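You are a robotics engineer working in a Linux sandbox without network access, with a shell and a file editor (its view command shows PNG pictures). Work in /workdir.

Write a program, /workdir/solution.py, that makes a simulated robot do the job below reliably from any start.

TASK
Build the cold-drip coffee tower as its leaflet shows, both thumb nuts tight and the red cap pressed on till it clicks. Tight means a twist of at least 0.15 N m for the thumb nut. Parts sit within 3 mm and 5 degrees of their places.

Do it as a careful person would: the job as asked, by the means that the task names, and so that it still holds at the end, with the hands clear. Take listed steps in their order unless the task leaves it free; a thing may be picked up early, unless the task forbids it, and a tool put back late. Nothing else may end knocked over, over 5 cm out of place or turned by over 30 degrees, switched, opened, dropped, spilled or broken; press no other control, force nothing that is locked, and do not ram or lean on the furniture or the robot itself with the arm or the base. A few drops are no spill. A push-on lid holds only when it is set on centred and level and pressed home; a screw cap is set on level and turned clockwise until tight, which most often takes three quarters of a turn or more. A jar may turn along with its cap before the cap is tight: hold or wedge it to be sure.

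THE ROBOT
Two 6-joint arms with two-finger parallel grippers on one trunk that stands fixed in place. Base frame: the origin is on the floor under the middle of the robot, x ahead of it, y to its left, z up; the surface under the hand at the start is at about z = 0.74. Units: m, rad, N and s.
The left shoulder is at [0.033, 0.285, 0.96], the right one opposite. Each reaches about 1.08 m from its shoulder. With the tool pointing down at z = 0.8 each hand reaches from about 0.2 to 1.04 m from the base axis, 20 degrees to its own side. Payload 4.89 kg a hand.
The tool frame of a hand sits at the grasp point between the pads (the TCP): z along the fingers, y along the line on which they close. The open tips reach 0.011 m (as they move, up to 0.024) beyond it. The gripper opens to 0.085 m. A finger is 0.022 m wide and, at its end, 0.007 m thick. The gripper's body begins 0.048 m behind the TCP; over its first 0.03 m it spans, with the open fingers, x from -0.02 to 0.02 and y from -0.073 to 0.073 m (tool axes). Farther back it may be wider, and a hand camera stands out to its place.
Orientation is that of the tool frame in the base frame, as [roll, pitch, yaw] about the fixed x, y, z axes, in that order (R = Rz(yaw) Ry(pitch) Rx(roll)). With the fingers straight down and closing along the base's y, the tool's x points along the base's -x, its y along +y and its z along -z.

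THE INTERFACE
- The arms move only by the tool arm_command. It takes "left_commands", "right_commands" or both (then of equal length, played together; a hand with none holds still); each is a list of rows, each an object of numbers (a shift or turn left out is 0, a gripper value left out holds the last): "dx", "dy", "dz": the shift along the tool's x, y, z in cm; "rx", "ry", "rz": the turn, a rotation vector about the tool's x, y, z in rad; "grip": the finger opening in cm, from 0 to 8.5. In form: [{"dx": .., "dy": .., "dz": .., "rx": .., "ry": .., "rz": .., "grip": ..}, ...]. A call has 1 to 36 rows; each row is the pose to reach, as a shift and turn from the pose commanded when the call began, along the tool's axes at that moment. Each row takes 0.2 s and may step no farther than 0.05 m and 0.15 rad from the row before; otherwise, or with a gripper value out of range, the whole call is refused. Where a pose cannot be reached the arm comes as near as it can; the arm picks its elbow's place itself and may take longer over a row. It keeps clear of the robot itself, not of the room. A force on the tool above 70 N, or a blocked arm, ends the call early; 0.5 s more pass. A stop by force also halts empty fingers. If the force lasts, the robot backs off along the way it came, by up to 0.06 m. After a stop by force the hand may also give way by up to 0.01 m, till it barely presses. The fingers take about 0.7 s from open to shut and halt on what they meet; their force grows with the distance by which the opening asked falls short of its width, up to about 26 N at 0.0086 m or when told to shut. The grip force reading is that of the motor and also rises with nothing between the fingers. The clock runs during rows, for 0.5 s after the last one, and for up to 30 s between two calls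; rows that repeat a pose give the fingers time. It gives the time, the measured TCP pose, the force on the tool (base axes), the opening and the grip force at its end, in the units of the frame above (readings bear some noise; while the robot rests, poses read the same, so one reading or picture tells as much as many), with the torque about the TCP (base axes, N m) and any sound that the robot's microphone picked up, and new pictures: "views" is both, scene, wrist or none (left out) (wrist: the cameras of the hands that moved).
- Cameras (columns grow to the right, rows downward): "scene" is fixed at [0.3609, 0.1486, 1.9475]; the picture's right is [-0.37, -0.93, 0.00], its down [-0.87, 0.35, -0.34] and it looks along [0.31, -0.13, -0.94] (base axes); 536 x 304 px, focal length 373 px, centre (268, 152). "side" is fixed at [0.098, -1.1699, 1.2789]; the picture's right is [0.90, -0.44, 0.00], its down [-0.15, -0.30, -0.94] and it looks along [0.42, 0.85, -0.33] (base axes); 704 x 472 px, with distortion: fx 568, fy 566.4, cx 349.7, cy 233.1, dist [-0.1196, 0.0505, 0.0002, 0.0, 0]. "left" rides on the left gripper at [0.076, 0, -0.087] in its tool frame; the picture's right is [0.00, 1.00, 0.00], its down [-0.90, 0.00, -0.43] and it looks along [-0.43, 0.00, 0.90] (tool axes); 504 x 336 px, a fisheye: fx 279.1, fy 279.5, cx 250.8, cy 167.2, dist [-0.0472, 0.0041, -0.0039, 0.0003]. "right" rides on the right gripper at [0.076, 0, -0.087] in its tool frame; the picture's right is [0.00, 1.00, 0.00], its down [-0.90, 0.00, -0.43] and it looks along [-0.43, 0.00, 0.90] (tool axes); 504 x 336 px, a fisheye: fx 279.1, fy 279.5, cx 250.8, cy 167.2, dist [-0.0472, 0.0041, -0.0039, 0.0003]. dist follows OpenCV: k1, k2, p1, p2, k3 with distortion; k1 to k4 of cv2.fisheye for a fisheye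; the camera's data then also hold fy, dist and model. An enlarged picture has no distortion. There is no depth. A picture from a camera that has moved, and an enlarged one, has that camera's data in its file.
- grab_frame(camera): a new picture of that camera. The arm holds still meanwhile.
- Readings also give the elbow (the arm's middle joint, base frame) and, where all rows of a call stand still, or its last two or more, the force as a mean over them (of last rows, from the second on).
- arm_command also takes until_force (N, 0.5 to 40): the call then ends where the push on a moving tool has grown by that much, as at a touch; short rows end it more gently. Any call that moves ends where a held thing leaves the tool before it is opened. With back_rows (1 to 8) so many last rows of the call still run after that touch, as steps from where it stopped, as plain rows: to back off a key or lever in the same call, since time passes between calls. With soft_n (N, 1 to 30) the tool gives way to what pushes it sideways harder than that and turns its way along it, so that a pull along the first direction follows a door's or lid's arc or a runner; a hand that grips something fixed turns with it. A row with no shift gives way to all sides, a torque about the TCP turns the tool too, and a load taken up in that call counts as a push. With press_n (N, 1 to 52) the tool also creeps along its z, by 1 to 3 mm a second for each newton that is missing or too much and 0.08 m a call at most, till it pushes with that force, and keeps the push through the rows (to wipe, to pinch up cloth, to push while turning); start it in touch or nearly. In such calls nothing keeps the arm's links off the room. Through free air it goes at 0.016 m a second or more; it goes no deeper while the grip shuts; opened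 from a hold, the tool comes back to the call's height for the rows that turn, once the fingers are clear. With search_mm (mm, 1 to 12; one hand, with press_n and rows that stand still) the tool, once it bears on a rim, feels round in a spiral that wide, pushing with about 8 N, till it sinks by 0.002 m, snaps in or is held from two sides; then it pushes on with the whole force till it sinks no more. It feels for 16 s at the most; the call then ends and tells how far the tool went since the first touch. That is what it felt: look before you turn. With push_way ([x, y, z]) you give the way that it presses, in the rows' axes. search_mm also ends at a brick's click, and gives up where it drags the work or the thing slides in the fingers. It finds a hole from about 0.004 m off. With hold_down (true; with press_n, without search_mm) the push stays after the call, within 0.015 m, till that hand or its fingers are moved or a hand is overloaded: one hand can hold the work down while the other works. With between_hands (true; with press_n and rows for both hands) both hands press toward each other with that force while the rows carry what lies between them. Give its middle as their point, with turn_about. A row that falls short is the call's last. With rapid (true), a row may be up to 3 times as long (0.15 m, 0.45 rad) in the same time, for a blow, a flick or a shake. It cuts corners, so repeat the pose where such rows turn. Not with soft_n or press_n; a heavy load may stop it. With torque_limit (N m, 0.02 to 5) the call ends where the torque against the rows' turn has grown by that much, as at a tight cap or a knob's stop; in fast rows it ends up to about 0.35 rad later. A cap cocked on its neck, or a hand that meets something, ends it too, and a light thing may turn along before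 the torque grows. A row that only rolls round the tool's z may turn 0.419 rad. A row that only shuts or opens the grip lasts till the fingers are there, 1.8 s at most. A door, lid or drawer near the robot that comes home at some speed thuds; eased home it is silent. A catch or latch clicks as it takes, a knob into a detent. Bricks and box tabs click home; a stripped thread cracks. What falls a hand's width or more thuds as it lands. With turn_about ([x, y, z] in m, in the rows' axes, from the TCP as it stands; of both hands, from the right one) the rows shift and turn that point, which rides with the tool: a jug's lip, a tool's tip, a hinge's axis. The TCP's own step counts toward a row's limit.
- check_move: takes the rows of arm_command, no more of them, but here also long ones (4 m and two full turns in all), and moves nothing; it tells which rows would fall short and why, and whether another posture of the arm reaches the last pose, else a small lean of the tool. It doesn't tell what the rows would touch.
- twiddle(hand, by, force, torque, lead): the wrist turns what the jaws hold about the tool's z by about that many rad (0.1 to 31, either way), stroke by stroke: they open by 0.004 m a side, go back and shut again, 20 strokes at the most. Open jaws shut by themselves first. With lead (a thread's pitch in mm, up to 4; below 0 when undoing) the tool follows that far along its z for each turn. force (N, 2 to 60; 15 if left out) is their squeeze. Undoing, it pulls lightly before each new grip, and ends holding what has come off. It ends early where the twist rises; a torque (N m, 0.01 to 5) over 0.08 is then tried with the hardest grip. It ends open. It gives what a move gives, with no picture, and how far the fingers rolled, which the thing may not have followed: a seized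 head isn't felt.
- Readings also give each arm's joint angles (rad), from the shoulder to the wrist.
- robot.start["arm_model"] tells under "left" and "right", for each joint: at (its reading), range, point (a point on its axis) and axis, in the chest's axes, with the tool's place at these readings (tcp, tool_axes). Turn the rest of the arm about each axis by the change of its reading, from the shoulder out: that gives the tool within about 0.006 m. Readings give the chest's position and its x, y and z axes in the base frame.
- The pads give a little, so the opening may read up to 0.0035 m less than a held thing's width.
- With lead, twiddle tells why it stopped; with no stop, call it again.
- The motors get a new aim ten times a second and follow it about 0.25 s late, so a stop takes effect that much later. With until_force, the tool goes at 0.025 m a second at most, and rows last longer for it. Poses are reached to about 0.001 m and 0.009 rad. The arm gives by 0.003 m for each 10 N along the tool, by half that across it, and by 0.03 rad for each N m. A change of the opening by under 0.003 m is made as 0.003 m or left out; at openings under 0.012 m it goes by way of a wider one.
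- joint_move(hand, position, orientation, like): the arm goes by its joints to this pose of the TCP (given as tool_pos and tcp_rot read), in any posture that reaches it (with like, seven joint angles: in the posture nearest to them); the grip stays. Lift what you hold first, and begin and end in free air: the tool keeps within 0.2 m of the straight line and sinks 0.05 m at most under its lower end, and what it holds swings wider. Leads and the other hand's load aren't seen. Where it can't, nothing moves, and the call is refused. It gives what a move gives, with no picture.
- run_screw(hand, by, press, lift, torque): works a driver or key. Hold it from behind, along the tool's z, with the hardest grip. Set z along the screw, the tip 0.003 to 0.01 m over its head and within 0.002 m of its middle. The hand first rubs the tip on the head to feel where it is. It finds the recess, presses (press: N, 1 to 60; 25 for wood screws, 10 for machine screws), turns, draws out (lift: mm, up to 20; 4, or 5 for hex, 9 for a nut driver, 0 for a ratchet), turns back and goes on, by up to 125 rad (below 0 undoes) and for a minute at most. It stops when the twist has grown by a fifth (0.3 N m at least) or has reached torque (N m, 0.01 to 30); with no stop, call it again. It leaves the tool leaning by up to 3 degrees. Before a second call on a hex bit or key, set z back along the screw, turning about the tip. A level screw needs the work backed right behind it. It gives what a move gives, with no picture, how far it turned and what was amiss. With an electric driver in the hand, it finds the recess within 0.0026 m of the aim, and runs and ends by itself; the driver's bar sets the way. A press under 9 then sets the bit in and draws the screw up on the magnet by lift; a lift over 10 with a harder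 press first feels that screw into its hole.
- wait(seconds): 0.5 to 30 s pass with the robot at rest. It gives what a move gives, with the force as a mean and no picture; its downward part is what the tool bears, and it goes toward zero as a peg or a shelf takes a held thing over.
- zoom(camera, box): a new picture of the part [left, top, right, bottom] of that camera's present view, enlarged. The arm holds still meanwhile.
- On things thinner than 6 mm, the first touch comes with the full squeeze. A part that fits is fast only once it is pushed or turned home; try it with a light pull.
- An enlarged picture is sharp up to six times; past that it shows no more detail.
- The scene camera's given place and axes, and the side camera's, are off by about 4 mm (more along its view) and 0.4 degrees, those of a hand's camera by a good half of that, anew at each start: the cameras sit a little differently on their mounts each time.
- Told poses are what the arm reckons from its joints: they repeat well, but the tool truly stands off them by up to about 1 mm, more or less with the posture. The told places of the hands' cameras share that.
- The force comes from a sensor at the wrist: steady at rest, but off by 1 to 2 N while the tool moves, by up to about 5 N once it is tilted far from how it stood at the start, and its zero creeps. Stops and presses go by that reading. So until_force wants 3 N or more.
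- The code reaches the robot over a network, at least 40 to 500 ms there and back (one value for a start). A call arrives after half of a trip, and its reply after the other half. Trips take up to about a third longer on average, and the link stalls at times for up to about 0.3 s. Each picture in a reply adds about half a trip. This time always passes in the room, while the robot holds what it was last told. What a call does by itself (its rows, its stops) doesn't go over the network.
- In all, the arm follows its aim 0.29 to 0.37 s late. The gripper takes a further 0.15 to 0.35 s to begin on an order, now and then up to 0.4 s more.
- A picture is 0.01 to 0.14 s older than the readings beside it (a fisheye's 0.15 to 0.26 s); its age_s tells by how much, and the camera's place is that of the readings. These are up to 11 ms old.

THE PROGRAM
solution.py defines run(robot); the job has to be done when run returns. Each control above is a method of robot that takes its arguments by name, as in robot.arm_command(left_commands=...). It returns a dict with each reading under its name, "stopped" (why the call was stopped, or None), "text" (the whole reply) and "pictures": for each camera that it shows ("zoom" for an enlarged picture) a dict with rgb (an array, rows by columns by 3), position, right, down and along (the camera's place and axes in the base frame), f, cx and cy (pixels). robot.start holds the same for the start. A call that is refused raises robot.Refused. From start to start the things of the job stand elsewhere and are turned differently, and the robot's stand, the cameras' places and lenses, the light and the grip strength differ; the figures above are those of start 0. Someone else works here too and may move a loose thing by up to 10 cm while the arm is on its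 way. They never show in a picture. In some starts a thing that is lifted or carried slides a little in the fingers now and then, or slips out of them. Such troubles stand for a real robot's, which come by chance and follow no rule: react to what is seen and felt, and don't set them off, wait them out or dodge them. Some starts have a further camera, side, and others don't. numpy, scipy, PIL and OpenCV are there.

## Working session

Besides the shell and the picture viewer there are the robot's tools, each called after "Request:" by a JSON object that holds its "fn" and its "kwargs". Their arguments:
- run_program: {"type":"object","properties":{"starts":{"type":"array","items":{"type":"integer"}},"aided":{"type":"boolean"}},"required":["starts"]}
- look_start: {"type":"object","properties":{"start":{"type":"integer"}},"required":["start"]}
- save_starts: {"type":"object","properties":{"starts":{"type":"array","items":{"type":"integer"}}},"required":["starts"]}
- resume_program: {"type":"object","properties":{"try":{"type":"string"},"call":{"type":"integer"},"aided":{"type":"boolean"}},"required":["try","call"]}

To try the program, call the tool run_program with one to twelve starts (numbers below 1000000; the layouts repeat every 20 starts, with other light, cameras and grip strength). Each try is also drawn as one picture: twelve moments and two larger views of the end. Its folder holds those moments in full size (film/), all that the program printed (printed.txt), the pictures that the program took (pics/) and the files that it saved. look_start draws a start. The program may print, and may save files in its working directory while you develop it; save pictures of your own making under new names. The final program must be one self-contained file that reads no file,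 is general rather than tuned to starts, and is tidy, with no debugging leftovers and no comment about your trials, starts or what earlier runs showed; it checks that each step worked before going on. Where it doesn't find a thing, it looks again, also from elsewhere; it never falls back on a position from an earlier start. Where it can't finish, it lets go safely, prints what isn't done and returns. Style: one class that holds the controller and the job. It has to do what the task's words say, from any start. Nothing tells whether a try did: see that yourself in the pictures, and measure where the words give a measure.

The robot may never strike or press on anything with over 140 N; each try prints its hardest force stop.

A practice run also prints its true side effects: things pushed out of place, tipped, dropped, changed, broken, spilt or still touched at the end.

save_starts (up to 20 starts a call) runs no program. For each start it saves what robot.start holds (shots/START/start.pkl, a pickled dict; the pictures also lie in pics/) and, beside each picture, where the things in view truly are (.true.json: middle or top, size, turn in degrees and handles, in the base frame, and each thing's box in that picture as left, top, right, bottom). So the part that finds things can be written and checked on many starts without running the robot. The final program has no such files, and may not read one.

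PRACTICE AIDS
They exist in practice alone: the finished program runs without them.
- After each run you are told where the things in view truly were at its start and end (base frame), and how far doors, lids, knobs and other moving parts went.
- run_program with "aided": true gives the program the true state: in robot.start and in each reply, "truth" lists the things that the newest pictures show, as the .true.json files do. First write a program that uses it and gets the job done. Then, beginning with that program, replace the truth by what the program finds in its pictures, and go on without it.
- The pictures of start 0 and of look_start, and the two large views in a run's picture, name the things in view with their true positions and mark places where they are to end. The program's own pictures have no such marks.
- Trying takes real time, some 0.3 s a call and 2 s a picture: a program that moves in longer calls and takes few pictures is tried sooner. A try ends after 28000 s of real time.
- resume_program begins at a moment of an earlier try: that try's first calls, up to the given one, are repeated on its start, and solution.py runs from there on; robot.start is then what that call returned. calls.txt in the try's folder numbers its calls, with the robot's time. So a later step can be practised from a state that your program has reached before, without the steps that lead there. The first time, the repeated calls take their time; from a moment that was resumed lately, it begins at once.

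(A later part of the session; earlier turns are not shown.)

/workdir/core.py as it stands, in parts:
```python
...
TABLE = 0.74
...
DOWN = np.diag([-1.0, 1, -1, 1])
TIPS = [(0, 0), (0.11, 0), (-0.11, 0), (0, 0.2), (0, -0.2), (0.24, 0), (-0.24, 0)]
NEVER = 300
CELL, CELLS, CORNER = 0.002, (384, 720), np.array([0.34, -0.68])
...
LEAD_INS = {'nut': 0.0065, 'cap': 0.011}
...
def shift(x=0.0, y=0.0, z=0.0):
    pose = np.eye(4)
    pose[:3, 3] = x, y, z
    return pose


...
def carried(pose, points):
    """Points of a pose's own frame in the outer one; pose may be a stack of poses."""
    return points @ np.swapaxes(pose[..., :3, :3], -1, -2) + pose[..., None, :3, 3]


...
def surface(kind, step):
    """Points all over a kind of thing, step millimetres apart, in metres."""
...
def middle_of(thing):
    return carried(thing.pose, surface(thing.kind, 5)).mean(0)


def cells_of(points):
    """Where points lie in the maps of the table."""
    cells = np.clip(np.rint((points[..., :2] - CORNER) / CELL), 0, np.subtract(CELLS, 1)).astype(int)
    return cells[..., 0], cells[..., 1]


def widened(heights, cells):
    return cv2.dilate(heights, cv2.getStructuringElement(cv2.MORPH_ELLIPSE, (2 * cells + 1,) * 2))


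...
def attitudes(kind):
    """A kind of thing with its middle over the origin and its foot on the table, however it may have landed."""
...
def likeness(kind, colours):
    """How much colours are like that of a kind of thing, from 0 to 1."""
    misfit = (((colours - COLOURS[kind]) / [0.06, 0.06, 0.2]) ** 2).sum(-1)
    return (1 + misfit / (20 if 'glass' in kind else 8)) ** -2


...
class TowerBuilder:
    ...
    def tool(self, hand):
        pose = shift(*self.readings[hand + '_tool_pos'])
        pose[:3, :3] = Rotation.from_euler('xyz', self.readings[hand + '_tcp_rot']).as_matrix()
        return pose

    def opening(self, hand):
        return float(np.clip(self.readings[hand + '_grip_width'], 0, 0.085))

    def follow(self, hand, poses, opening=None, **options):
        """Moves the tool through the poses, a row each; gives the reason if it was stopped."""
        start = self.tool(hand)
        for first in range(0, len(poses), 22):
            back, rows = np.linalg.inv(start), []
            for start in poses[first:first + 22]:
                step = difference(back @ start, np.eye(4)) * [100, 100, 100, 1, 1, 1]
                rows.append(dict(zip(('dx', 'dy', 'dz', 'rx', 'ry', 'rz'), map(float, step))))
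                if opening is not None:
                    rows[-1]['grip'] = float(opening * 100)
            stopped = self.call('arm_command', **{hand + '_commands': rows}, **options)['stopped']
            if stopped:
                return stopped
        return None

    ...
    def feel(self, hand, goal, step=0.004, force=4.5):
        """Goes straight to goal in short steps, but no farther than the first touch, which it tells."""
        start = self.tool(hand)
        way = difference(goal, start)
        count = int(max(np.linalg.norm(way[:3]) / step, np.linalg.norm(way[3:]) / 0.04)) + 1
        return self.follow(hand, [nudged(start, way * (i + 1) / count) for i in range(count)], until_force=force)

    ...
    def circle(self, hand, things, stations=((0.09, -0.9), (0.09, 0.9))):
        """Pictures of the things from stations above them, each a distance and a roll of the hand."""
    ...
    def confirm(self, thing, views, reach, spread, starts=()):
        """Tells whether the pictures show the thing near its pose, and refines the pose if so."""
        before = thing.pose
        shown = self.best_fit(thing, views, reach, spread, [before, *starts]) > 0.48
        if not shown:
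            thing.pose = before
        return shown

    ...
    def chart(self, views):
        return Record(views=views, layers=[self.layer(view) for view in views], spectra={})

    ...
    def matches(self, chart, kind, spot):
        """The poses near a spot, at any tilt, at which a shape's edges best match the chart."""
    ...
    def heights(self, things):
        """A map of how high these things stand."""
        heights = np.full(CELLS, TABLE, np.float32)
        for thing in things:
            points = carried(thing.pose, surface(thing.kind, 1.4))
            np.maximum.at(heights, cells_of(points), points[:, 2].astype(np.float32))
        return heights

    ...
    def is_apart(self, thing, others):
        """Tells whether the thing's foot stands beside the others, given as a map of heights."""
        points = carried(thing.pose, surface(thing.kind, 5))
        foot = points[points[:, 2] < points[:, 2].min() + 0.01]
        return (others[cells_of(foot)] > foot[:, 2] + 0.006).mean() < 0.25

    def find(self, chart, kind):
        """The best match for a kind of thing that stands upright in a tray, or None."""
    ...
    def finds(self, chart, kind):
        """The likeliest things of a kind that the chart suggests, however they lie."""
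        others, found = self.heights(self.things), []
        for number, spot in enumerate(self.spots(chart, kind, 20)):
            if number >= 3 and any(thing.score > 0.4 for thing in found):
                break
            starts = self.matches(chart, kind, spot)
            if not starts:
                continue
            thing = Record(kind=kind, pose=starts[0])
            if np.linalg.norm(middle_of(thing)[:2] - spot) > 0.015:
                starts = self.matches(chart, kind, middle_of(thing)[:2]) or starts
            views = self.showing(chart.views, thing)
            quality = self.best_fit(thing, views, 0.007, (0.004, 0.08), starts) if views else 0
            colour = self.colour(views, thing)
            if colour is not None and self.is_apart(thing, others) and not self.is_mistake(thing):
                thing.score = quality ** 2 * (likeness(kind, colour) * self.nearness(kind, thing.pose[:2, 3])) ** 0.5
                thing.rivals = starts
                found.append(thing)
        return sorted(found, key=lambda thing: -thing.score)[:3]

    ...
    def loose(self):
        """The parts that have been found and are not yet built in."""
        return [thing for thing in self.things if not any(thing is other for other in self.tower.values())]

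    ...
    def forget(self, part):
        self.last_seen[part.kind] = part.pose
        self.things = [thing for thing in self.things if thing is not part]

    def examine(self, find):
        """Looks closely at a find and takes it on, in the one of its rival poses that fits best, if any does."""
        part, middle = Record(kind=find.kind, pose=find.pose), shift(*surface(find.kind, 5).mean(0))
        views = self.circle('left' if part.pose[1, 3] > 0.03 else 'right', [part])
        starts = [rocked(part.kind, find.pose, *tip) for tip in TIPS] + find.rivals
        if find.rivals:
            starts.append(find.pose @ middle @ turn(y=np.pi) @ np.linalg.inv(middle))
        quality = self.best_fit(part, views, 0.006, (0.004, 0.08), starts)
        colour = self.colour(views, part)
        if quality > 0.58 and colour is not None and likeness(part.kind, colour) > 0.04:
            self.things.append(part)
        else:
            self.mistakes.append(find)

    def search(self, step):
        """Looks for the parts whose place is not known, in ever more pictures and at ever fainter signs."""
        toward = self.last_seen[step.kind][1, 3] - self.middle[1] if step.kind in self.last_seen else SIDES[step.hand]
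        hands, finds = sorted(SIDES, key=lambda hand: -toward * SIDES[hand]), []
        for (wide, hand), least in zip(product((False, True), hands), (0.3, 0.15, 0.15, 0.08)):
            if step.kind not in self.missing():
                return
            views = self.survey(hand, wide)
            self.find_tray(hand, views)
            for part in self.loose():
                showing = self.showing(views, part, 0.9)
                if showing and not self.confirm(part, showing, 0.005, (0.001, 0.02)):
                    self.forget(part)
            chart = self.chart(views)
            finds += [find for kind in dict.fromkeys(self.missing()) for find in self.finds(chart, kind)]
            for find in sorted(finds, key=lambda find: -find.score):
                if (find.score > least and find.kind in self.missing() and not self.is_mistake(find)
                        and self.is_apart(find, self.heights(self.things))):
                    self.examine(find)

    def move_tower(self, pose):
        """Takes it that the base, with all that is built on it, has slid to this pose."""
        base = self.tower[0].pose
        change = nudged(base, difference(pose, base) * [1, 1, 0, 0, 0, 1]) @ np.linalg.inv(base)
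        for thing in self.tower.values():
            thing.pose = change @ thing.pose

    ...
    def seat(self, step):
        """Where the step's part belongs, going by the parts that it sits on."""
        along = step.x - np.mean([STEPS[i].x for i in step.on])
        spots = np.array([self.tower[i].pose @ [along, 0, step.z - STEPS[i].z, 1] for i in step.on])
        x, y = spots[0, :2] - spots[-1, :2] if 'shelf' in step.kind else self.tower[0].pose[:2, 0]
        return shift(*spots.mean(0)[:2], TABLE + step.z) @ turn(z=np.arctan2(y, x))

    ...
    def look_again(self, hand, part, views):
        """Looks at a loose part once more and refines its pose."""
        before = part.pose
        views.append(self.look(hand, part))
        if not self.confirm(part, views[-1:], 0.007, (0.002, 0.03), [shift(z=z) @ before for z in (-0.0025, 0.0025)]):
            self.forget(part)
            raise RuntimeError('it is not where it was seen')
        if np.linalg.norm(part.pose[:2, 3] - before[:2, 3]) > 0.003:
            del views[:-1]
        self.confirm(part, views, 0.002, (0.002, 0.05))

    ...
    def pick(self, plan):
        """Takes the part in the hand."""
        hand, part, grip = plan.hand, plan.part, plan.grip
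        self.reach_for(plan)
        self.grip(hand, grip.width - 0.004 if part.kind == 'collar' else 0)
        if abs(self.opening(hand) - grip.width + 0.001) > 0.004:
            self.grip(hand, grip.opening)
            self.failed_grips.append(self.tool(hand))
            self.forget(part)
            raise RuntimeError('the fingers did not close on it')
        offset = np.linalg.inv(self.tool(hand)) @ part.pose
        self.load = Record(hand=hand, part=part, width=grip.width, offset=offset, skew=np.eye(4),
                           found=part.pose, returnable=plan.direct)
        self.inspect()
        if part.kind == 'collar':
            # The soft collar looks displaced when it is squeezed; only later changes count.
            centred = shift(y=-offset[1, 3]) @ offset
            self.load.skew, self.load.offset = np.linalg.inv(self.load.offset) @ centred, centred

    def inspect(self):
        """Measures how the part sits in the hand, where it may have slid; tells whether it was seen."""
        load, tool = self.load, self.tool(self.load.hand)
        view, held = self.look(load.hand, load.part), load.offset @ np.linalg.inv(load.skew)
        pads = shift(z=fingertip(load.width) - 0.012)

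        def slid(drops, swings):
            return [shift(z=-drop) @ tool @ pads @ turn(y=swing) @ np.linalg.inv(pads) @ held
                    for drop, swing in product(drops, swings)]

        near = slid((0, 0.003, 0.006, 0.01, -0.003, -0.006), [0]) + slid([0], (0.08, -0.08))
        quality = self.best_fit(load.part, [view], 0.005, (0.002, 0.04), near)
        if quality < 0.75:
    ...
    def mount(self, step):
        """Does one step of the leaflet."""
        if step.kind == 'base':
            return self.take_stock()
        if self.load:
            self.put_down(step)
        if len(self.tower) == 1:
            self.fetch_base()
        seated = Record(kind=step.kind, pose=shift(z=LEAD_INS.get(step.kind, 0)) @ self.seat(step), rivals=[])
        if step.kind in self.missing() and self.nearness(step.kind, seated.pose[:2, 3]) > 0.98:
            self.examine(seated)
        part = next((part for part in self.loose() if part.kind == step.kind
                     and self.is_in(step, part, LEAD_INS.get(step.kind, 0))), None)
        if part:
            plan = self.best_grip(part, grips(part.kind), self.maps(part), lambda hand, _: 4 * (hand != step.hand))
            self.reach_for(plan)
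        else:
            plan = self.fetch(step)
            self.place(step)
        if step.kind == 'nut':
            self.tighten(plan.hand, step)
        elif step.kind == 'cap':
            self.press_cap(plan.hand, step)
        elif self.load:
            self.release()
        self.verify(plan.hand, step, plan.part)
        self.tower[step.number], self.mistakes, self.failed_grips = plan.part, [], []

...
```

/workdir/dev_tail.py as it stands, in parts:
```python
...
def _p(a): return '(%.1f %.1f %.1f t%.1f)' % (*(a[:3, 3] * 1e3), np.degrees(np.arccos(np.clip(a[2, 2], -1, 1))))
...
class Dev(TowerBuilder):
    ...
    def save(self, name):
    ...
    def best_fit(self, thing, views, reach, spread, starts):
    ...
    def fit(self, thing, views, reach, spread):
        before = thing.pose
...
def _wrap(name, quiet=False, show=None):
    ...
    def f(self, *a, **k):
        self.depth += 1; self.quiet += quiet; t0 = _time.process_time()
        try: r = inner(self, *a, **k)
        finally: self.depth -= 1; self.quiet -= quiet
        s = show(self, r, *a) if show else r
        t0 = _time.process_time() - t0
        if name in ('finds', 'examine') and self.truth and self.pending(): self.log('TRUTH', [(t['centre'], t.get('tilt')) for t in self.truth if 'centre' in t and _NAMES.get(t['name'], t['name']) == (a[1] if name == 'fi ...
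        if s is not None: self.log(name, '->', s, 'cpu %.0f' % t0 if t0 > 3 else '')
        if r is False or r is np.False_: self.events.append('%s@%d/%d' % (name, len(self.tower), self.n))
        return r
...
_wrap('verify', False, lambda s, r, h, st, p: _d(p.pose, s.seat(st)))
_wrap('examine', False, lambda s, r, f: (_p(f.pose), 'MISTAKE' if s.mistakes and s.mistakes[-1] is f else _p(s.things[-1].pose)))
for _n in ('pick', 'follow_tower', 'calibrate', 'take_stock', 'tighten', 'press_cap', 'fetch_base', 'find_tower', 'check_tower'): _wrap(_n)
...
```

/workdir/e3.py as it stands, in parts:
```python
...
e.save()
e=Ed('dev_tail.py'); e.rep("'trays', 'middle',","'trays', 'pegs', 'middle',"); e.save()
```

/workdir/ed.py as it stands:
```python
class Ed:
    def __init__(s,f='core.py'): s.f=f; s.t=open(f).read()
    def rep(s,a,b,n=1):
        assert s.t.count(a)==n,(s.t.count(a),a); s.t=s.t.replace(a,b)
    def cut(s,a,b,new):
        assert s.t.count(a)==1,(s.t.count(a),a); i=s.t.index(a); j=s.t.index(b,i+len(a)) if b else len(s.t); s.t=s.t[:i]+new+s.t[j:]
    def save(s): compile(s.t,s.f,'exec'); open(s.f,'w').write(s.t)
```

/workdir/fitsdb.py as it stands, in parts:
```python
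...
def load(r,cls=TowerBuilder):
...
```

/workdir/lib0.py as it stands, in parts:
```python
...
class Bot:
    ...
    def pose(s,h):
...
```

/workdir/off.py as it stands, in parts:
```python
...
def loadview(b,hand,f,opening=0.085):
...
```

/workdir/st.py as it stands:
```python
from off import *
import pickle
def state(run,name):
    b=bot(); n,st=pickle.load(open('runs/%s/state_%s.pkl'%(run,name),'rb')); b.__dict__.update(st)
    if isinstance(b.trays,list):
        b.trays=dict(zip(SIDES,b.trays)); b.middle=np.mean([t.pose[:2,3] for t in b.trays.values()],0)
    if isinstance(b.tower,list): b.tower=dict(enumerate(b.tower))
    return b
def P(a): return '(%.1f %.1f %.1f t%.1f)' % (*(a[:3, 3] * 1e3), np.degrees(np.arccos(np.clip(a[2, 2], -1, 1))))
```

View /workdir/pics/a.png

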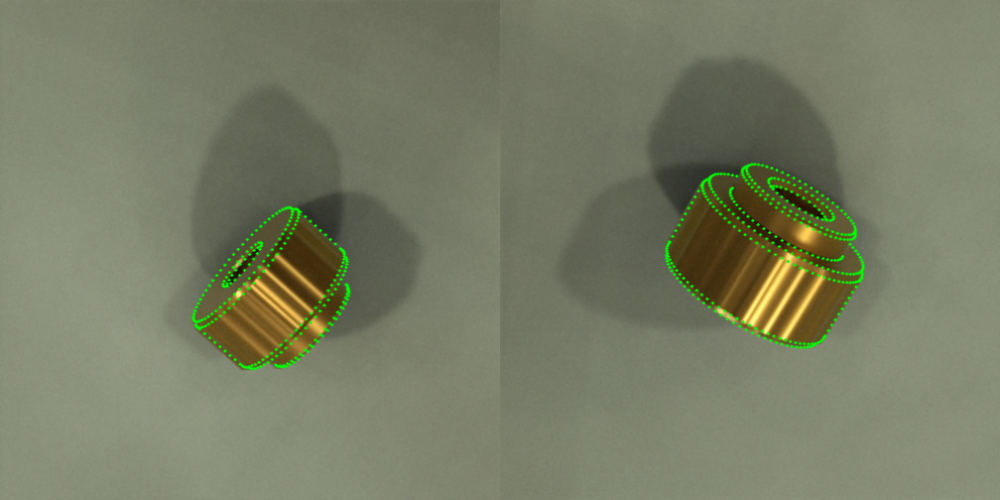

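```bash
cd /workdir && export OMP_NUM_THREADS=1 && cat > e5.py <<'E'
from ed import Ed
e=Ed()
e.rep("TIPS = [(0, 0), (0.11, 0), (-0.11, 0), (0, 0.2), (0, -0.2), (0.24, 0), (-0.24, 0)]\n","")
e.rep("                thing.rivals = starts\n","")
e.cut("    def examine(self, find):","    def search(self, step):",'''    def agreement(self, thing, views):
        """The share of a thing's edges that the pictures confirm, each allowed its own small error."""
        return np.hstack([self.fit(Record(kind=thing.kind, pose=thing.pose), [view], 0.002, (0.001, 0.02))
                          for view in views]).mean()

    def recognise(self, thing, views):
        """Tells whether close pictures show the thing about where it is, in any attitude, and sets its pose."""
        def is_alike():
            colour = self.colour(views, thing)
            return colour is not None and likeness(thing.kind, colour) > 0.15

        starts = self.matches(self.chart(views), thing.kind, middle_of(thing)[:2])
        self.best_fit(thing, views, 0.006, (0.004, 0.08), [thing.pose, *starts])
        if np.ptp(surface(thing.kind, 5), axis=0).max() < 0.06 and is_alike() and self.agreement(thing, views) < 0.72:
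            # A small thing shows much the same outline however it lies.
            trials = [Record(kind=thing.kind, pose=pose) for pose in attitudes(thing.kind)]
            for trial in trials:
                trial.pose = shift(*middle_of(thing) - middle_of(trial)) @ trial.pose
                trial.score = (self.fit(trial, views, 0.005, (0.004, 0.12)) - 0.4).sum()
            starts = [trial.pose for trial in sorted(trials, key=lambda trial: -trial.score)[:10]]
            self.best_fit(thing, views, 0.004, (0.004, 0.12), [thing.pose, *starts])
        return is_alike() and self.agreement(thing, views) > 0.6

    def examine(self, find):
        """Looks at a find closely from three sides, and takes it on if it is there."""
        part = Record(kind=find.kind, pose=find.pose)
        views = self.circle('left' if part.pose[1, 3] > 0.03 else 'right', [part], ((0.09, -1.8), (0.09, 0), (0.09, 1.8)))
        if self.recognise(part, views) and self.is_apart(part, self.heights(self.loose())):
            self.things.append(part)
        else:
            self.mistakes.append(find)

''')
e.rep(", pose=shift(z=LEAD_INS.get(step.kind, 0)) @ self.seat(step), rivals=[])",", pose=shift(z=LEAD_INS.get(step.kind, 0)) @ self.seat(step))")
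e.rep("""        if not self.confirm(part, views[-1:], 0.007, (0.002, 0.03), [shift(z=z) @ before for z in (-0.0025, 0.0025)]):
            self.forget(part)
""","""        starts = [shift(z=z) @ before for z in (-0.0025, 0.0025)]
        if abs(before[2, 2]) < 0.7:
            starts += [before @ shift(z=along) for along in (-0.016, -0.008, 0.008, 0.016)]
        if not self.confirm(part, views[-1:], 0.007, (0.002, 0.03), starts):
            self.mistakes.append(part)
            self.forget(part)
""")
e.rep("""            self.load.skew, self.load.offset = np.linalg.inv(self.load.offset) @ centred, centred
""","""            self.load.skew, self.load.offset = np.linalg.inv(self.load.offset) @ centred, centred
        self.draw_out()

    def draw_out(self):
        \"\"\"Takes the part in the hand out sideways from under the tower's shelves, if it lies there.\"\"\"
        points = carried(self.load.part.pose, surface(self.load.part.kind, 5))
        shelves = [thing for thing in self.tower.values()
                   if 'shelf' in thing.kind and thing.pose[2, 3] > points[:, 2].min() + 0.01]
        roofed = widened(self.heights(shelves), 2) > TABLE
        way = min(np.array([*product(range(-8, 9), range(-8, 9), [0])]) * 0.01,
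                  key=lambda way: roofed[cells_of(points + way)].any() + np.linalg.norm(way))
        if way.any():
            self.feel(self.load.hand, shift(*way[:2], 0.005) @ self.tool(self.load.hand))
""")
e.rep("""            start = self.tool(hand)
            self.feel(hand, shift(*way * (1 + 0.004 / np.linalg.norm(way))) @ start, force=25)
            self.move_tower(shift(*self.tool(hand)[:2, 3] - start[:2, 3]) @ self.tower[0].pose)
""","""            if self.opening(hand) > 0.07:
                start = self.tool(hand)
                self.feel(hand, shift(*way * (1 + 0.004 / np.linalg.norm(way))) @ start, force=25)
                self.move_tower(shift(*self.tool(hand)[:2, 3] - start[:2, 3]) @ self.tower[0].pose)
""")
e.save()
e=Ed('dev_tail.py')
e.rep("_wrap('examine'","_wrap('agreement', True, lambda s, r, t, v: '%s %.2f %s like %s' % (t.kind, r, _p(t.pose), s.colour(v, t) is not None and '%.2f' % likeness(t.kind, s.colour(v, t))))\n_wrap('recognise', True, lambda s, r, t, v: (bool(r), [x.n for x in v], _p(t.pose)))\n_wrap('examine'")
e.rep("if r is False or r is np.False_:","if (r is False or r is np.False_) and name != 'recognise':")
e.save()
E
python e5.py && cat > t32.py <<'E'
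from st import *
import glob
for f in sorted(glob.glob('exc/*.pkl'))[int(sys.argv[1])::2]:
    c=pickle.load(open(f,'rb')); b=state(c['run'],c['name']); b.things=c['things']; k=c['kind']; t=c['find']; views=[loadview(b,c['hand'],x) for x in c['files']]
    if c['off']>.01: continue
    t0=time.process_time(); r=b.recognise(t,views)
    cc=carried(t.pose,np.array([[0,0,surface(k,5)[:,2].max()/2]]))[0]; T=min(c['truth'] or [(np.zeros(3),0)],key=lambda T:np.linalg.norm(T[0]-cc))
    print(f[8:-4],k,r,'a%.2f e%.0f %s/%d'%(b.agreement(t,views),np.linalg.norm(T[0]-cc)*1e3,P(t.pose).split()[-1][:-3],T[1]),'%.0fs'%(time.process_time()-t0),flush=True)
E
(python t32.py 0 > o1.txt 2>&1 & python t32.py 1 > o2.txt 2>&1; wait); sort o1.txt o2.txt
```

```text
53@141 collar True a0.92 e1 t0/0 3s
53@576 pale shelf False a0.78 e804 t2/23 2s
54@110 collar True a0.91 e2 t0/0 3s
54@183 lower post True a0.96 e3 t89/90 3s
54@413 amber glass True a0.96 e1 t0/0 2s
55@405 amber glass True a0.75 e1 t89/90 2s
55@756 nut True a0.79 e2 t0/0 2s
56@117 collar True a0.86 e1 t22/25 3s
56@121 collar True a0.87 e1 t25/25 2s
56@708 nut True a0.77 e59 t0/0 2s
57@310 spreader True a0.75 e2 t0/0 3s
58@1039 nut False a0.53 e892 t89/180 1s
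58@1451 nut False a0.60 e901 t80/180 1s
58@429 upper post True a0.96 e2 t0/0 3s
58@613 nut False a0.58 e1128 t61/180 1s
58@966 nut False a0.61 e1126 t59/180 1s
59@112 carafe True a0.74 e1 t89/90 2s
60@423 carafe True a0.87 e1 t0/0 2s
60@870 nut True a0.83 e1 t92/90 29s
60@874 nut True a0.63 e2 t90/90 29s
60@936 nut False a0.48 e186 t89/90 2s
```

```bash
cd /workdir && wc -l core.py && sed -n 1,420p core.py
```

```text
1611 core.py
"""Builds the cold-drip coffee tower of the leaflet, guided by the two hand cameras.

Every part is known by its shape. Its pose comes from laying that shape's edges on enlarged
pictures; grasps and paths are planned on a height map of all things found. Poses are 4 x 4
matrices in the robot's base frame, in metres; shapes are drawn in millimetres.
"""
from collections import Counter
from functools import lru_cache
from itertools import product
from types import SimpleNamespace as Record

import cv2
import numpy as np
from scipy import fft, ndimage, optimize
from scipy.spatial.transform import Rotation

MM = 1e-3
TABLE = 0.74
SIDES = {'left': 1, 'right': -1}
CAMERA = np.array([[0, -0.9026, -0.4305, 0.0755], [1, 0, 0, 0],
                   [0, -0.4305, 0.9026, -0.0877], [0, 0, 0, 1]])
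DOWN = np.diag([-1.0, 1, -1, 1])
NEVER = 300
CELL, CELLS, CORNER = 0.002, (384, 720), np.array([0.34, -0.68])


def lathed(*profile, x=0, solid=True, smooth=False):
    """A round piece about the upright through x, from (radius, height) pairs; a smooth one has no creases."""
    return Record(round=True, x=x, stretch=0, solid=solid, smooth=smooth, profile=np.array(profile, float))


def hole(*profile, x=0):
    return lathed(*profile, x=x, solid=False)


def squared(*profile, x=0, stretch=0, solid=True):
    """A square piece or hole from (half width, height) pairs, drawn out along x by stretch."""
    return Record(round=False, x=x, stretch=stretch, solid=solid, smooth=False, profile=np.array(profile, float))


# A piece with one pair only is a line on the surface.
SHAPES = {
    'tray': [squared((133, 0), (133, 12), stretch=30), squared((129.5, 12), stretch=30)],
    'peg': [lathed((6, 0), (6, 21))],
    'base': [squared((61.5, 8), (61.5, 21.6), stretch=42.5), lathed((37.5, 22), (37.5, 26)), hole((35, 22), (35, 26)),
             *[squared((5.9, 22), (5.9, 43), (4.8, 46), x=x) for x in (74, -74)]],
    'pale shelf': [squared((28.9, 0), (28.9, 12), stretch=63), hole((20.2, 0), (20.2, 12)),
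                   *[hole((4.85, 0), (4.85, 12), x=x) for x in (74, -74)]],
    'dark shelf': [squared((28.9, 0), (28.9, 12), stretch=63), hole((17.2, 0), (17.2, 12)),
                   *[squared((6.8, 0), (6.8, 12), x=x, solid=False) for x in (74, -74)]],
    'blue glass': [lathed((19.5, 0), (19.5, 22.8), (28, 22.8), (28, 102)), hole((25, 26), (25, 102))],
    'amber glass': [lathed((16.5, 0), (16.5, 23.2), (28, 23.2), (28, 88)), hole((25, 26), (25, 88))],
    'lid': [lathed((24.4, 0), (24.4, 8.1), (29, 8.1), (29, 16.8), (27.8, 18)), hole((4.95, 0), (4.95, 18))],
    'collar': [lathed((20.4, 0), (20.4, 8), (24, 8), (25.1, 8.9), (25.1, 17.9), (24.1, 19)),
               hole((9, 0), (9, 14.9), (13, 19))],
    'spreader': [lathed((24.4, 0), (24.4, 6.6), (27.9, 6.6), (27.9, 20)), hole((25.2, 10.2), (25.2, 20)),
                 hole((20.5, 0), (20.5, 7)), *[lathed((ring + side, 10.2)) for ring in (7, 13, 19) for side in (-0.87, 0.87)]],
    'lower post': [squared((11.95, 0), (11.95, 107.9), (6, 107.9), (6, 139.6), (4.5, 142))],
    'upper post': [squared((11.95, 0), (11.95, 100)), lathed((4, 100), (4, 121.6), (3, 123))],
    'cap': [lathed((10.4, 0), (10.4, 13.5), (10.75, 15.4), (9.55, 17.2)), hole((4.5, 0), (4.5, 10))],
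    'valve': [lathed((2.9, 0), (5.3, 1.9), (5.3, 28.4), (10.9, 28.4), (10.9, 33), (4, 33), (4, 128.7), (2.8, 130))],
    'nut': [lathed((8.6, 0), (8.95, 0.55), (8.95, 3.9), (12.2, 3.9), (12.7, 4.95), (12.7, 15.2), (12.2, 16.15)),
            hole((5.15, 0), (4.35, 0.8), (4.4, 15.6), (4.75, 16.15))],
    'filter': [lathed((22.6, 0), (24, 1.4), (24, 4.2), (22.6, 5.8), (2.5, 5.8), (2.5, 45.2), (6.5, 45.2),
                      (6.5, 56.4), (5, 58))],
    'carafe': [lathed((33.1, 0), (33.1, 46), (24.1, 64.3), (24.1, 80), smooth=True), lathed((21.1, 80))],
}

# Logarithms of red over green, blue over green and brightness, each against the trays'.
COLOURS = {
    'pale shelf': (0.16, -0.21, -0.1), 'dark shelf': (0.11, -0.03, -0.5),
    'blue glass': (-0.17, 0.2, -0.35), 'amber glass': (0.24, -0.14, -0.55),
    'lid': (0.19, -0.24, -0.25), 'collar': (-0.03, 0.07, -0.85), 'spreader': (-0.01, 0.02, -0.2),
    'lower post': (0.09, -0.1, -0.65), 'upper post': (0.13, -0.21, -0.35),
    'cap': (0.66, 0.05, -0.45), 'valve': (0.13, -0.34, -0.4), 'nut': (0.11, -0.44, -0.4),
    'filter': (-0.01, 0.02, 0.0), 'carafe': (-0.05, 0.02, -0.1),
}

# The width between the fingers, and the heights of the fingertips, the preferred one first.
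GRIPS = {
    'pale shelf': (58, 2, 5), 'dark shelf': (58, 2, 5), 'blue glass': (56, 77), 'amber glass': (56, 63),
    'lid': (58, 9.5), 'collar': (50, 9.5), 'spreader': (56, 9.5), 'lower post': (24, 86),
    'upper post': (24, 78), 'cap': (21.5, 5, 9.5), 'valve': (8, 112), 'nut': (25, 5, 9.5),
    'filter': (13, 47), 'carafe': (48, 66.5),
}

# For a thing that has fallen over: its tilt in degrees, and the width and the ends of its handle.
FALLEN = {
    'blue glass': (90, 56, 35, 95), 'amber glass': (90, 56, 35, 82), 'lid': (80, 58, 8, 17),
    'collar': (80, 50, 9, 18), 'spreader': (80, 56, 7, 20), 'lower post': (90, 24, 25, 100),
    'upper post': (90, 24, 25, 95), 'cap': (90, 21.5, 0, 16), 'valve': (94, 8, 38, 128),
    'nut': (90, 25, 4, 15), 'filter': (108, 5, 9, 41), 'carafe': (90, 66, 5, 45),
}

# The parts that stand on pegs in the trays.
ON_PEGS = ('lower post', 'upper post', 'valve')

# How far above its seat a part rests before it is screwed or pressed home.
LEAD_INS = {'nut': 0.0065, 'cap': 0.011}

# The leaflet: the part, the hand, its place along the base, its foot's height, the steps it sits on.
STEPS = [Record(number=number, kind=kind, hand=hand, x=x * MM, z=z * MM, on=on)
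         for number, (kind, hand, x, z, *on) in enumerate([
    ('base', None, 0, 0), ('carafe', 'left', 0, 22, 0), ('collar', 'left', 0, 94, 1),
    ('lower post', 'right', 74, 22, 0), ('lower post', 'right', -74, 22, 0),
    ('dark shelf', 'right', 0, 130, 3, 4), ('amber glass', 'left', 0, 120, 5),
    ('filter', 'left', 0, 146, 6), ('spreader', 'left', 0, 201, 6),
    ('upper post', 'right', 74, 142, 3), ('upper post', 'right', -74, 142, 4),
    ('pale shelf', 'right', 0, 242, 9, 10), ('nut', 'right', 74, 254, 9), ('nut', 'right', -74, 254, 10),
    ('blue glass', 'left', 0, 232, 11), ('valve', 'left', 0, 230, 14), ('lid', 'left', 0, 326, 14, 15),
    ('cap', 'right', 0, 348, 15)])]


def shift(x=0.0, y=0.0, z=0.0):
    pose = np.eye(4)
    pose[:3, 3] = x, y, z
    return pose


def turn(x=0.0, y=0.0, z=0.0):
    pose = np.eye(4)
    pose[:3, :3] = Rotation.from_rotvec([x, y, z]).as_matrix()
    return pose


def nudged(pose, change):
    """The pose shifted by change[:3] and turned about its origin by change[3:], in base axes."""
    moved = turn(*change[3:]) @ pose
    moved[:3, 3] = pose[:3, 3] + change[:3]
    return moved


def difference(pose, origin):
    """The change that nudges origin to pose."""
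    spin = Rotation.from_matrix(pose[:3, :3] @ origin[:3, :3].T).as_rotvec()
    return np.r_[pose[:3, 3] - origin[:3, 3], spin]


def carried(pose, points):
    """Points of a pose's own frame in the outer one; pose may be a stack of poses."""
    return points @ np.swapaxes(pose[..., :3, :3], -1, -2) + pose[..., None, :3, 3]


def hand_pose(point, heading, lean=0.0):
    """A tool that points down at point, camera behind, its fingers leaning toward heading."""
    return shift(*point) @ turn(z=heading) @ turn(y=-lean) @ DOWN


def fingertip(opening):
    """How far the fingertips reach beyond the tool point at this opening."""
    return np.sqrt(0.0572 ** 2 - (opening / 2 - 0.005) ** 2) - 0.0321


def hand_boxes(opening):
    """Low and high corners of the boxes that make up a hand, in the tool frame."""
    half, end = opening / 2 / MM, fingertip(opening) / MM
    finger = np.array([[(-11, half, end - 38), (11, half + 7, end)],
                       [(-8, half + 7, end - 38), (8, half + 14, end - 6)],
                       [(-14, half, end - 60), (14, half + 31, end - 40)]])
    body = [[(-20, -72, -95), (20, 72, -48)], [(-53, -38, -190), (38, 38, -88)],
            [(38, -15, -130), (97, 15, -88)], [(-60, -60, -300), (60, 60, -190)]]
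    return np.sort(np.vstack([finger, finger * [1, -1, 1], body]), axis=1) * MM


@lru_cache
def hand_points(opening):
    """Points all over a hand's surface, in the tool frame."""
    points = []
    for low, high in hand_boxes(opening):
        step = np.clip(np.max(high - low) / 12, 0.003, 0.008)
        axes = [np.linspace(a, b, int((b - a) / step) + 2) for a, b in zip(low, high)]
        grid = np.stack(np.meshgrid(*axes), -1).reshape(-1, 3)
        points.append(grid[((grid == low) | (grid == high)).any(1)])
    return np.vstack(points)


def stroke(start, end, step):
    """Points along a straight edge, each with the edge's direction."""
    span = np.subtract(end, start)
    count = int(np.linalg.norm(span) / step) + 1
    points = start + (np.arange(count)[:, None] + 0.5) / count * span
    return np.c_[points, np.tile(span / (np.linalg.norm(span) + 1e-9), (count, 1))]


def corners(piece, radius, z):
    return [(piece.x + a * (radius + piece.stretch), b * radius, z)
            for a, b in ((1, 1), (-1, 1), (-1, -1), (1, -1))]


def girdle(piece, radius, z, step):
    """Points round a piece at one height, each with the edge's direction."""
    if not piece.round:
        ends = corners(piece, radius, z)
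        return np.vstack([stroke(ends[i - 1], ends[i], step) for i in range(4)])
    angle = np.linspace(0, 2 * np.pi, max(12, int(2 * np.pi * radius / step)), endpoint=False)
    cos, sin = np.cos(angle), np.sin(angle)
    return np.c_[piece.x + radius * cos, radius * sin, 0 * cos + z, -sin, cos, 0 * cos]


@lru_cache
def surface(kind, step):
    """Points all over a kind of thing, step millimetres apart, in metres."""
    rings = []
    for piece in SHAPES[kind]:
        line = np.vstack([(0, piece.profile[0, 1]), piece.profile, (0, piece.profile[-1, 1])])
        for start, end in zip(line, line[1:]):
            for radius, z in np.linspace(start, end, int(np.hypot(*(end - start)) / step) + 2):
                rings.append(girdle(piece, radius, z, step)[:, :3])
    return np.vstack(rings) * MM


def middle_of(thing):
    return carried(thing.pose, surface(thing.kind, 5)).mean(0)


def cells_of(points):
    """Where points lie in the maps of the table."""
    cells = np.clip(np.rint((points[..., :2] - CORNER) / CELL), 0, np.subtract(CELLS, 1)).astype(int)
    return cells[..., 0], cells[..., 1]


def widened(heights, cells):
    return cv2.dilate(heights, cv2.getStructuringElement(cv2.MORPH_ELLIPSE, (2 * cells + 1,) * 2))


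def headroom(heights, poses, points):
    """How far the points stay above a map of heights, for each pose that carries them."""
    points = carried(poses, points)
    return (points[..., 2] - heights[cells_of(points)]).min(-1)


def spins(kind):
    """The turns about its upright that leave a kind of thing looking the same."""
    piece = SHAPES[kind][0]
    count = 24 if piece.round else 2 if piece.stretch else 4
    return np.array([turn(z=2 * np.pi * i / count) for i in range(count)])


def grips(kind):
    """The ways to hold a kind of thing: cost, tool pose in its frame, width and opening."""
    width, *tips = np.array(GRIPS[kind]) * MM
    leans = [0] if kind in ('filter', 'nut') else [0, -0.25, 0.25, -0.5, 0.5, -0.75]
    offsets = [0, 0.02, -0.02, 0.04, -0.04, 0.055, -0.055] if 'shelf' in kind else [0]
    holds = [(4 * abs(lean) + 2 * lean + 60 * abs(x), width, x, 0, lean) for lean, x in product(leans, offsets)]
    if 'shelf' in kind:
        # With no room on one side, a finger goes into the middle hole.
        inner = np.sqrt(SHAPES[kind][1].profile[0, 0] ** 2 - 11 ** 2) * MM
        holds += [(7, width / 2 - inner, 0, side * (width / 2 + inner) / 2, 0) for side in (1, -1)]
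    return [Record(cost=cost + rank + 2 * (gap < 0.01), width=width, opening=width + gap,
                   pose=hand_pose([x, y, tip + 0.011 * abs(lean)], 0, lean) @ shift(z=-fingertip(width)))
            for cost, width, x, y, lean in holds for rank, tip in enumerate(tips) for gap in (0.014, 0.008)]


@lru_cache
def side_grips(kind):
    """Like grips, for a thing that lies on its side or on its head."""
    if kind not in FALLEN:
        return []
    width, low, high = np.array(FALLEN[kind][1:]) * MM
    handle = np.outer(np.arange(low, high, MM), [0, 0, 1])
    boxes = hand_boxes(width + 0.004) + np.outer([-2, 2], [MM, 0, MM])
    places, found = np.linspace(low - 0.008, high + 0.008, 7 + int((high - low) / 0.015)), []
    for lean, place, depth in product((0.3, 0.5, 0.65, 0.8, 0.95, 1.25, 1.57, 1.9, 2.2, 2.35, 2.5, 2.8, np.pi),
                                      places, np.arange(-7, 15, 3) * MM):
        pose = hand_pose([0, 0, place], 0, lean) @ shift(z=depth - fingertip(width))
        points = carried(np.linalg.inv(pose), surface(kind, 3))[:, None]
        x, _, z = carried(np.linalg.inv(pose), handle).T
        held = handle[(abs(x) < 0.01) & (z < fingertip(width) - MM), 2]
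        if len(held) >= 6 and not ((points > boxes[:, 0]) & (points < boxes[:, 1])).all(2).any():
            cost = 0.25 * max(18 - len(held), 0) + 40 * abs(held.mean() - handle[:, 2].mean()) - 60 * depth + 1
            found += [Record(cost=cost + 2 * (gap < 0.01) + 0.3 * (roll == 0), pose=pose @ turn(z=roll),
                             width=width, opening=width + gap) for gap in (0.014, 0.008) for roll in (0, np.pi)]
    return found


def tilts(kind):
    """The tilts at which a kind of thing can rest: upright, on its side, on its head."""
    if kind not in FALLEN:
        return [0.0]
    tilt, width, *_ = FALLEN[kind]
    return [0.0, np.radians(tilt), np.pi][:3 if SHAPES[kind][0].round and width > 20 else 2]


def settled(kind, pose, level):
    """The pose, raised or lowered till the thing's lowest point is at this level."""
    return shift(z=level - carried(pose, surface(kind, 5))[:, 2].min()) @ pose


def rests(kind, tilt, level):
    """A kind of thing at rest over the origin, in all the headings that show it differently."""
    piece, points = SHAPES[kind][0], carried(turn(y=tilt), surface(kind, 5))
    pose = settled(kind, shift(x=-(points[:, 0].min() + points[:, 0].max()) / 2) @ turn(y=tilt), level)
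    step = np.clip(0.008 / np.ptp(points[:, :2], axis=0).max(), 0.035, 0.14)
    period = 2 * np.pi if 0 < tilt < np.pi else step if piece.round else 2 * np.pi / len(spins(kind))
    return [turn(z=heading) @ pose for heading in np.arange(0, period, step)]


def attitudes(kind):
    """A kind of thing with its middle over the origin and its foot on the table, however it may have landed."""
    points = surface(kind, 5)
    step = np.clip(0.012 / np.ptp(points, axis=0).max(), 0.09, 0.25)
    if kind in FALLEN:
        turns = [turn(z=heading) @ turn(y=tilt) for tilt in np.linspace(0, np.pi, 2 * int(np.pi / 2 / step) + 3)
                 for heading in np.linspace(0, 2 * np.pi, int(2 * np.pi * np.sin(tilt) / step) + 1, endpoint=False)]
    else:
        turns = [turn(z=heading) @ turn(roll, pitch) for heading in np.arange(0, np.pi, step)
                 for roll in (-0.5, -0.25, 0, 0.25, 0.5) for pitch in (-0.2, -0.1, 0, 0.1, 0.2)]
    return [settled(kind, turned @ shift(*-points.mean(0)), TABLE) for turned in turns]


def rocked(kind, pose, along, across):
    """The resting pose tipped about its middle, along and across its heading."""
    points, sideways = carried(pose, surface(kind, 5)), pose[:3, 1]
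    middle = shift(*points.mean(0))
    tipped = middle @ turn(*along * sideways + across * np.cross(sideways, [0, 0, 1])) @ np.linalg.inv(middle)
    return settled(kind, tipped @ pose, points[:, 2].min())


def spans(boxes, eye, points):
    """Where the lines from the eye (0) to the points (1) enter and leave each box."""
    crossings = (boxes - eye) / (points - eye + 1e-12)[:, None, None]
    return crossings.min(2).max(2), crossings.max(2).min(2)


def hides(shape, points, eye):
    """Which points lie behind the shape for this eye; all in its own frame, in millimetres."""
    half, top = shape[0].profile[:, 0].max(), max(piece.profile[-1, 1] for piece in shape)
    box = np.array([[-half - shape[0].stretch, -half, 0], [half + shape[0].stretch, half, top]])
    entry, leave = spans(box[None], eye, points)
    entry, leave = np.maximum(entry, 0), np.minimum(leave, 1)
    marks = leave + (entry - leave) * np.r_[0.004, 0.01, 0.02, np.linspace(0.035, 0.98, 34)]
    x, y, z = np.moveaxis(eye + (points - eye)[:, None] * marks[..., None], 2, 0)
    filled = np.zeros(x.shape, bool)
    for piece in shape:
        radii, heights = piece.profile.T
        if len(radii) > 1:
            skin = 0.12 if piece.solid else -0.12
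            along = abs(x - piece.x) - piece.stretch
            out = np.hypot(along, y) if piece.round else np.maximum(along, abs(y))
            wall = np.interp(z, heights + 1e-6 * np.arange(len(radii)), radii)
            filled[(out < wall - skin) & (z > heights[0] + skin) & (z < heights[-1] - skin)] = piece.solid
    return (filled & (entry < leave)).any(1)


def outline(shape, eye, step):
    """The edges that this eye sees of a shape: points in metres, and their directions."""
    edges = []
    for piece in shape:
        sides = np.diff(piece.profile, axis=0)
        for number, (radius, z) in enumerate(piece.profile):
            ring = girdle(piece, radius, z, step)
            if piece.smooth and 0 < number < len(sides):
                outward, climbs = sides[number - 1:number + 1].T
                facing = np.outer(ring[:, :2] @ eye[:2] / radius - radius, climbs) > (eye[2] - z) * outward
                ring = ring[facing[:, 0] != facing[:, 1]]
            edges.append(ring)
        for (r0, z0), (r1, z1) in zip(piece.profile, piece.profile[1:]):
            if z1 - z0 < 3.5 or not piece.solid:
                continue
            if not piece.round:
                edges += [stroke(a, b, step)
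                          for a, b in zip(corners(piece, r0, z0), corners(piece, r1, z1))]
                continue
            away = np.hypot(eye[0] - piece.x, eye[1]) + 1e-6
            cosine = (r0 + (r1 - r0) * (eye[2] - z0) / (z1 - z0)) / away
            for side in (1, -1) if abs(cosine) < 1 else ():
                angle = np.arctan2(eye[1], eye[0] - piece.x) + side * np.arccos(cosine)
                cos, sin = np.cos(angle), np.sin(angle)
                edges.append(stroke((piece.x + r0 * cos, r0 * sin, z0),
                                    (piece.x + r1 * cos, r1 * sin, z1), step))
    edges = np.vstack(edges)
    edges = edges[~hides(shape, edges[:, :3], eye)]
    return edges[:, :3] * MM, edges[:, 3:]


@lru_cache(2000)
def far_outline(kind, *direction):
    """The outline of a kind of thing for an eye some way off in this direction of its own frame."""
    middle = surface(kind, 5).mean(0) / MM
    return outline(SHAPES[kind], middle + 350 * np.array(direction) / np.linalg.norm(direction) + 0.1, 1.5)


def cast(eye, points, level):
    """Where the lines from the eye through the points meet a level."""
    rays = points - eye
    return eye[:2] + rays[:, :2] / np.minimum(rays[:, 2:], -1e-6) * (level - eye[2])


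def raised(layer, image, level, corner=CORNER, cells=CELLS):
    """An image of a chart's layer as a map of the table, for things at this level."""
    grow = (layer.eye[2] - TABLE) / (layer.eye[2] - level)
    start = (layer.eye[:2] + (corner - layer.eye[:2]) * grow - layer.corner) / MM
    mapping = np.array([[grow * CELL / MM, 0, start[1]], [0, grow * CELL / MM, start[0]]])
    return cv2.warpAffine(image, mapping, cells[::-1], flags=cv2.WARP_INVERSE_MAP | cv2.INTER_LINEAR)


def peaks(scores, apart, count):
    """The highest cells of a map that lie some way apart."""
    scores, cells = scores.astype(np.float32), []
    for _ in range(count):
        cells.append(np.array(np.unravel_index(scores.argmax(), scores.shape)))
        cv2.circle(scores, cells[-1][::-1].tolist(), apart, -1, -1)
    return cells


def likeness(kind, colours):
    """How much colours are like that of a kind of thing, from 0 to 1."""
    misfit = (((colours - COLOURS[kind]) / [0.06, 0.06, 0.2]) ** 2).sum(-1)
    return (1 + misfit / (20 if 'glass' in kind else 8)) ** -2


def best_slide(motion, strengths, reach):
    """The level shift within reach that lays most edge points on edges of the pictures."""
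    width = strengths.shape[1] // 2
    pixels = max(1.5, width / 20)
    blurred = ndimage.gaussian_filter1d(np.pad(strengths, ((0, 0), (1, 1))), 0.6 * pixels, axis=1)
    blurred[:, [0, -1]] = 0
    count = int(reach * np.percentile(abs(motion[:, :2]), 90) / pixels) + 1
    slides = np.stack(np.meshgrid(*[np.linspace(-reach, reach, 2 * count + 1)] * 2), -1).reshape(-1, 2)
    columns = np.clip(np.rint(slides @ motion[:, :2].T).astype(int) + width + 1, 0, 2 * width + 2)
```

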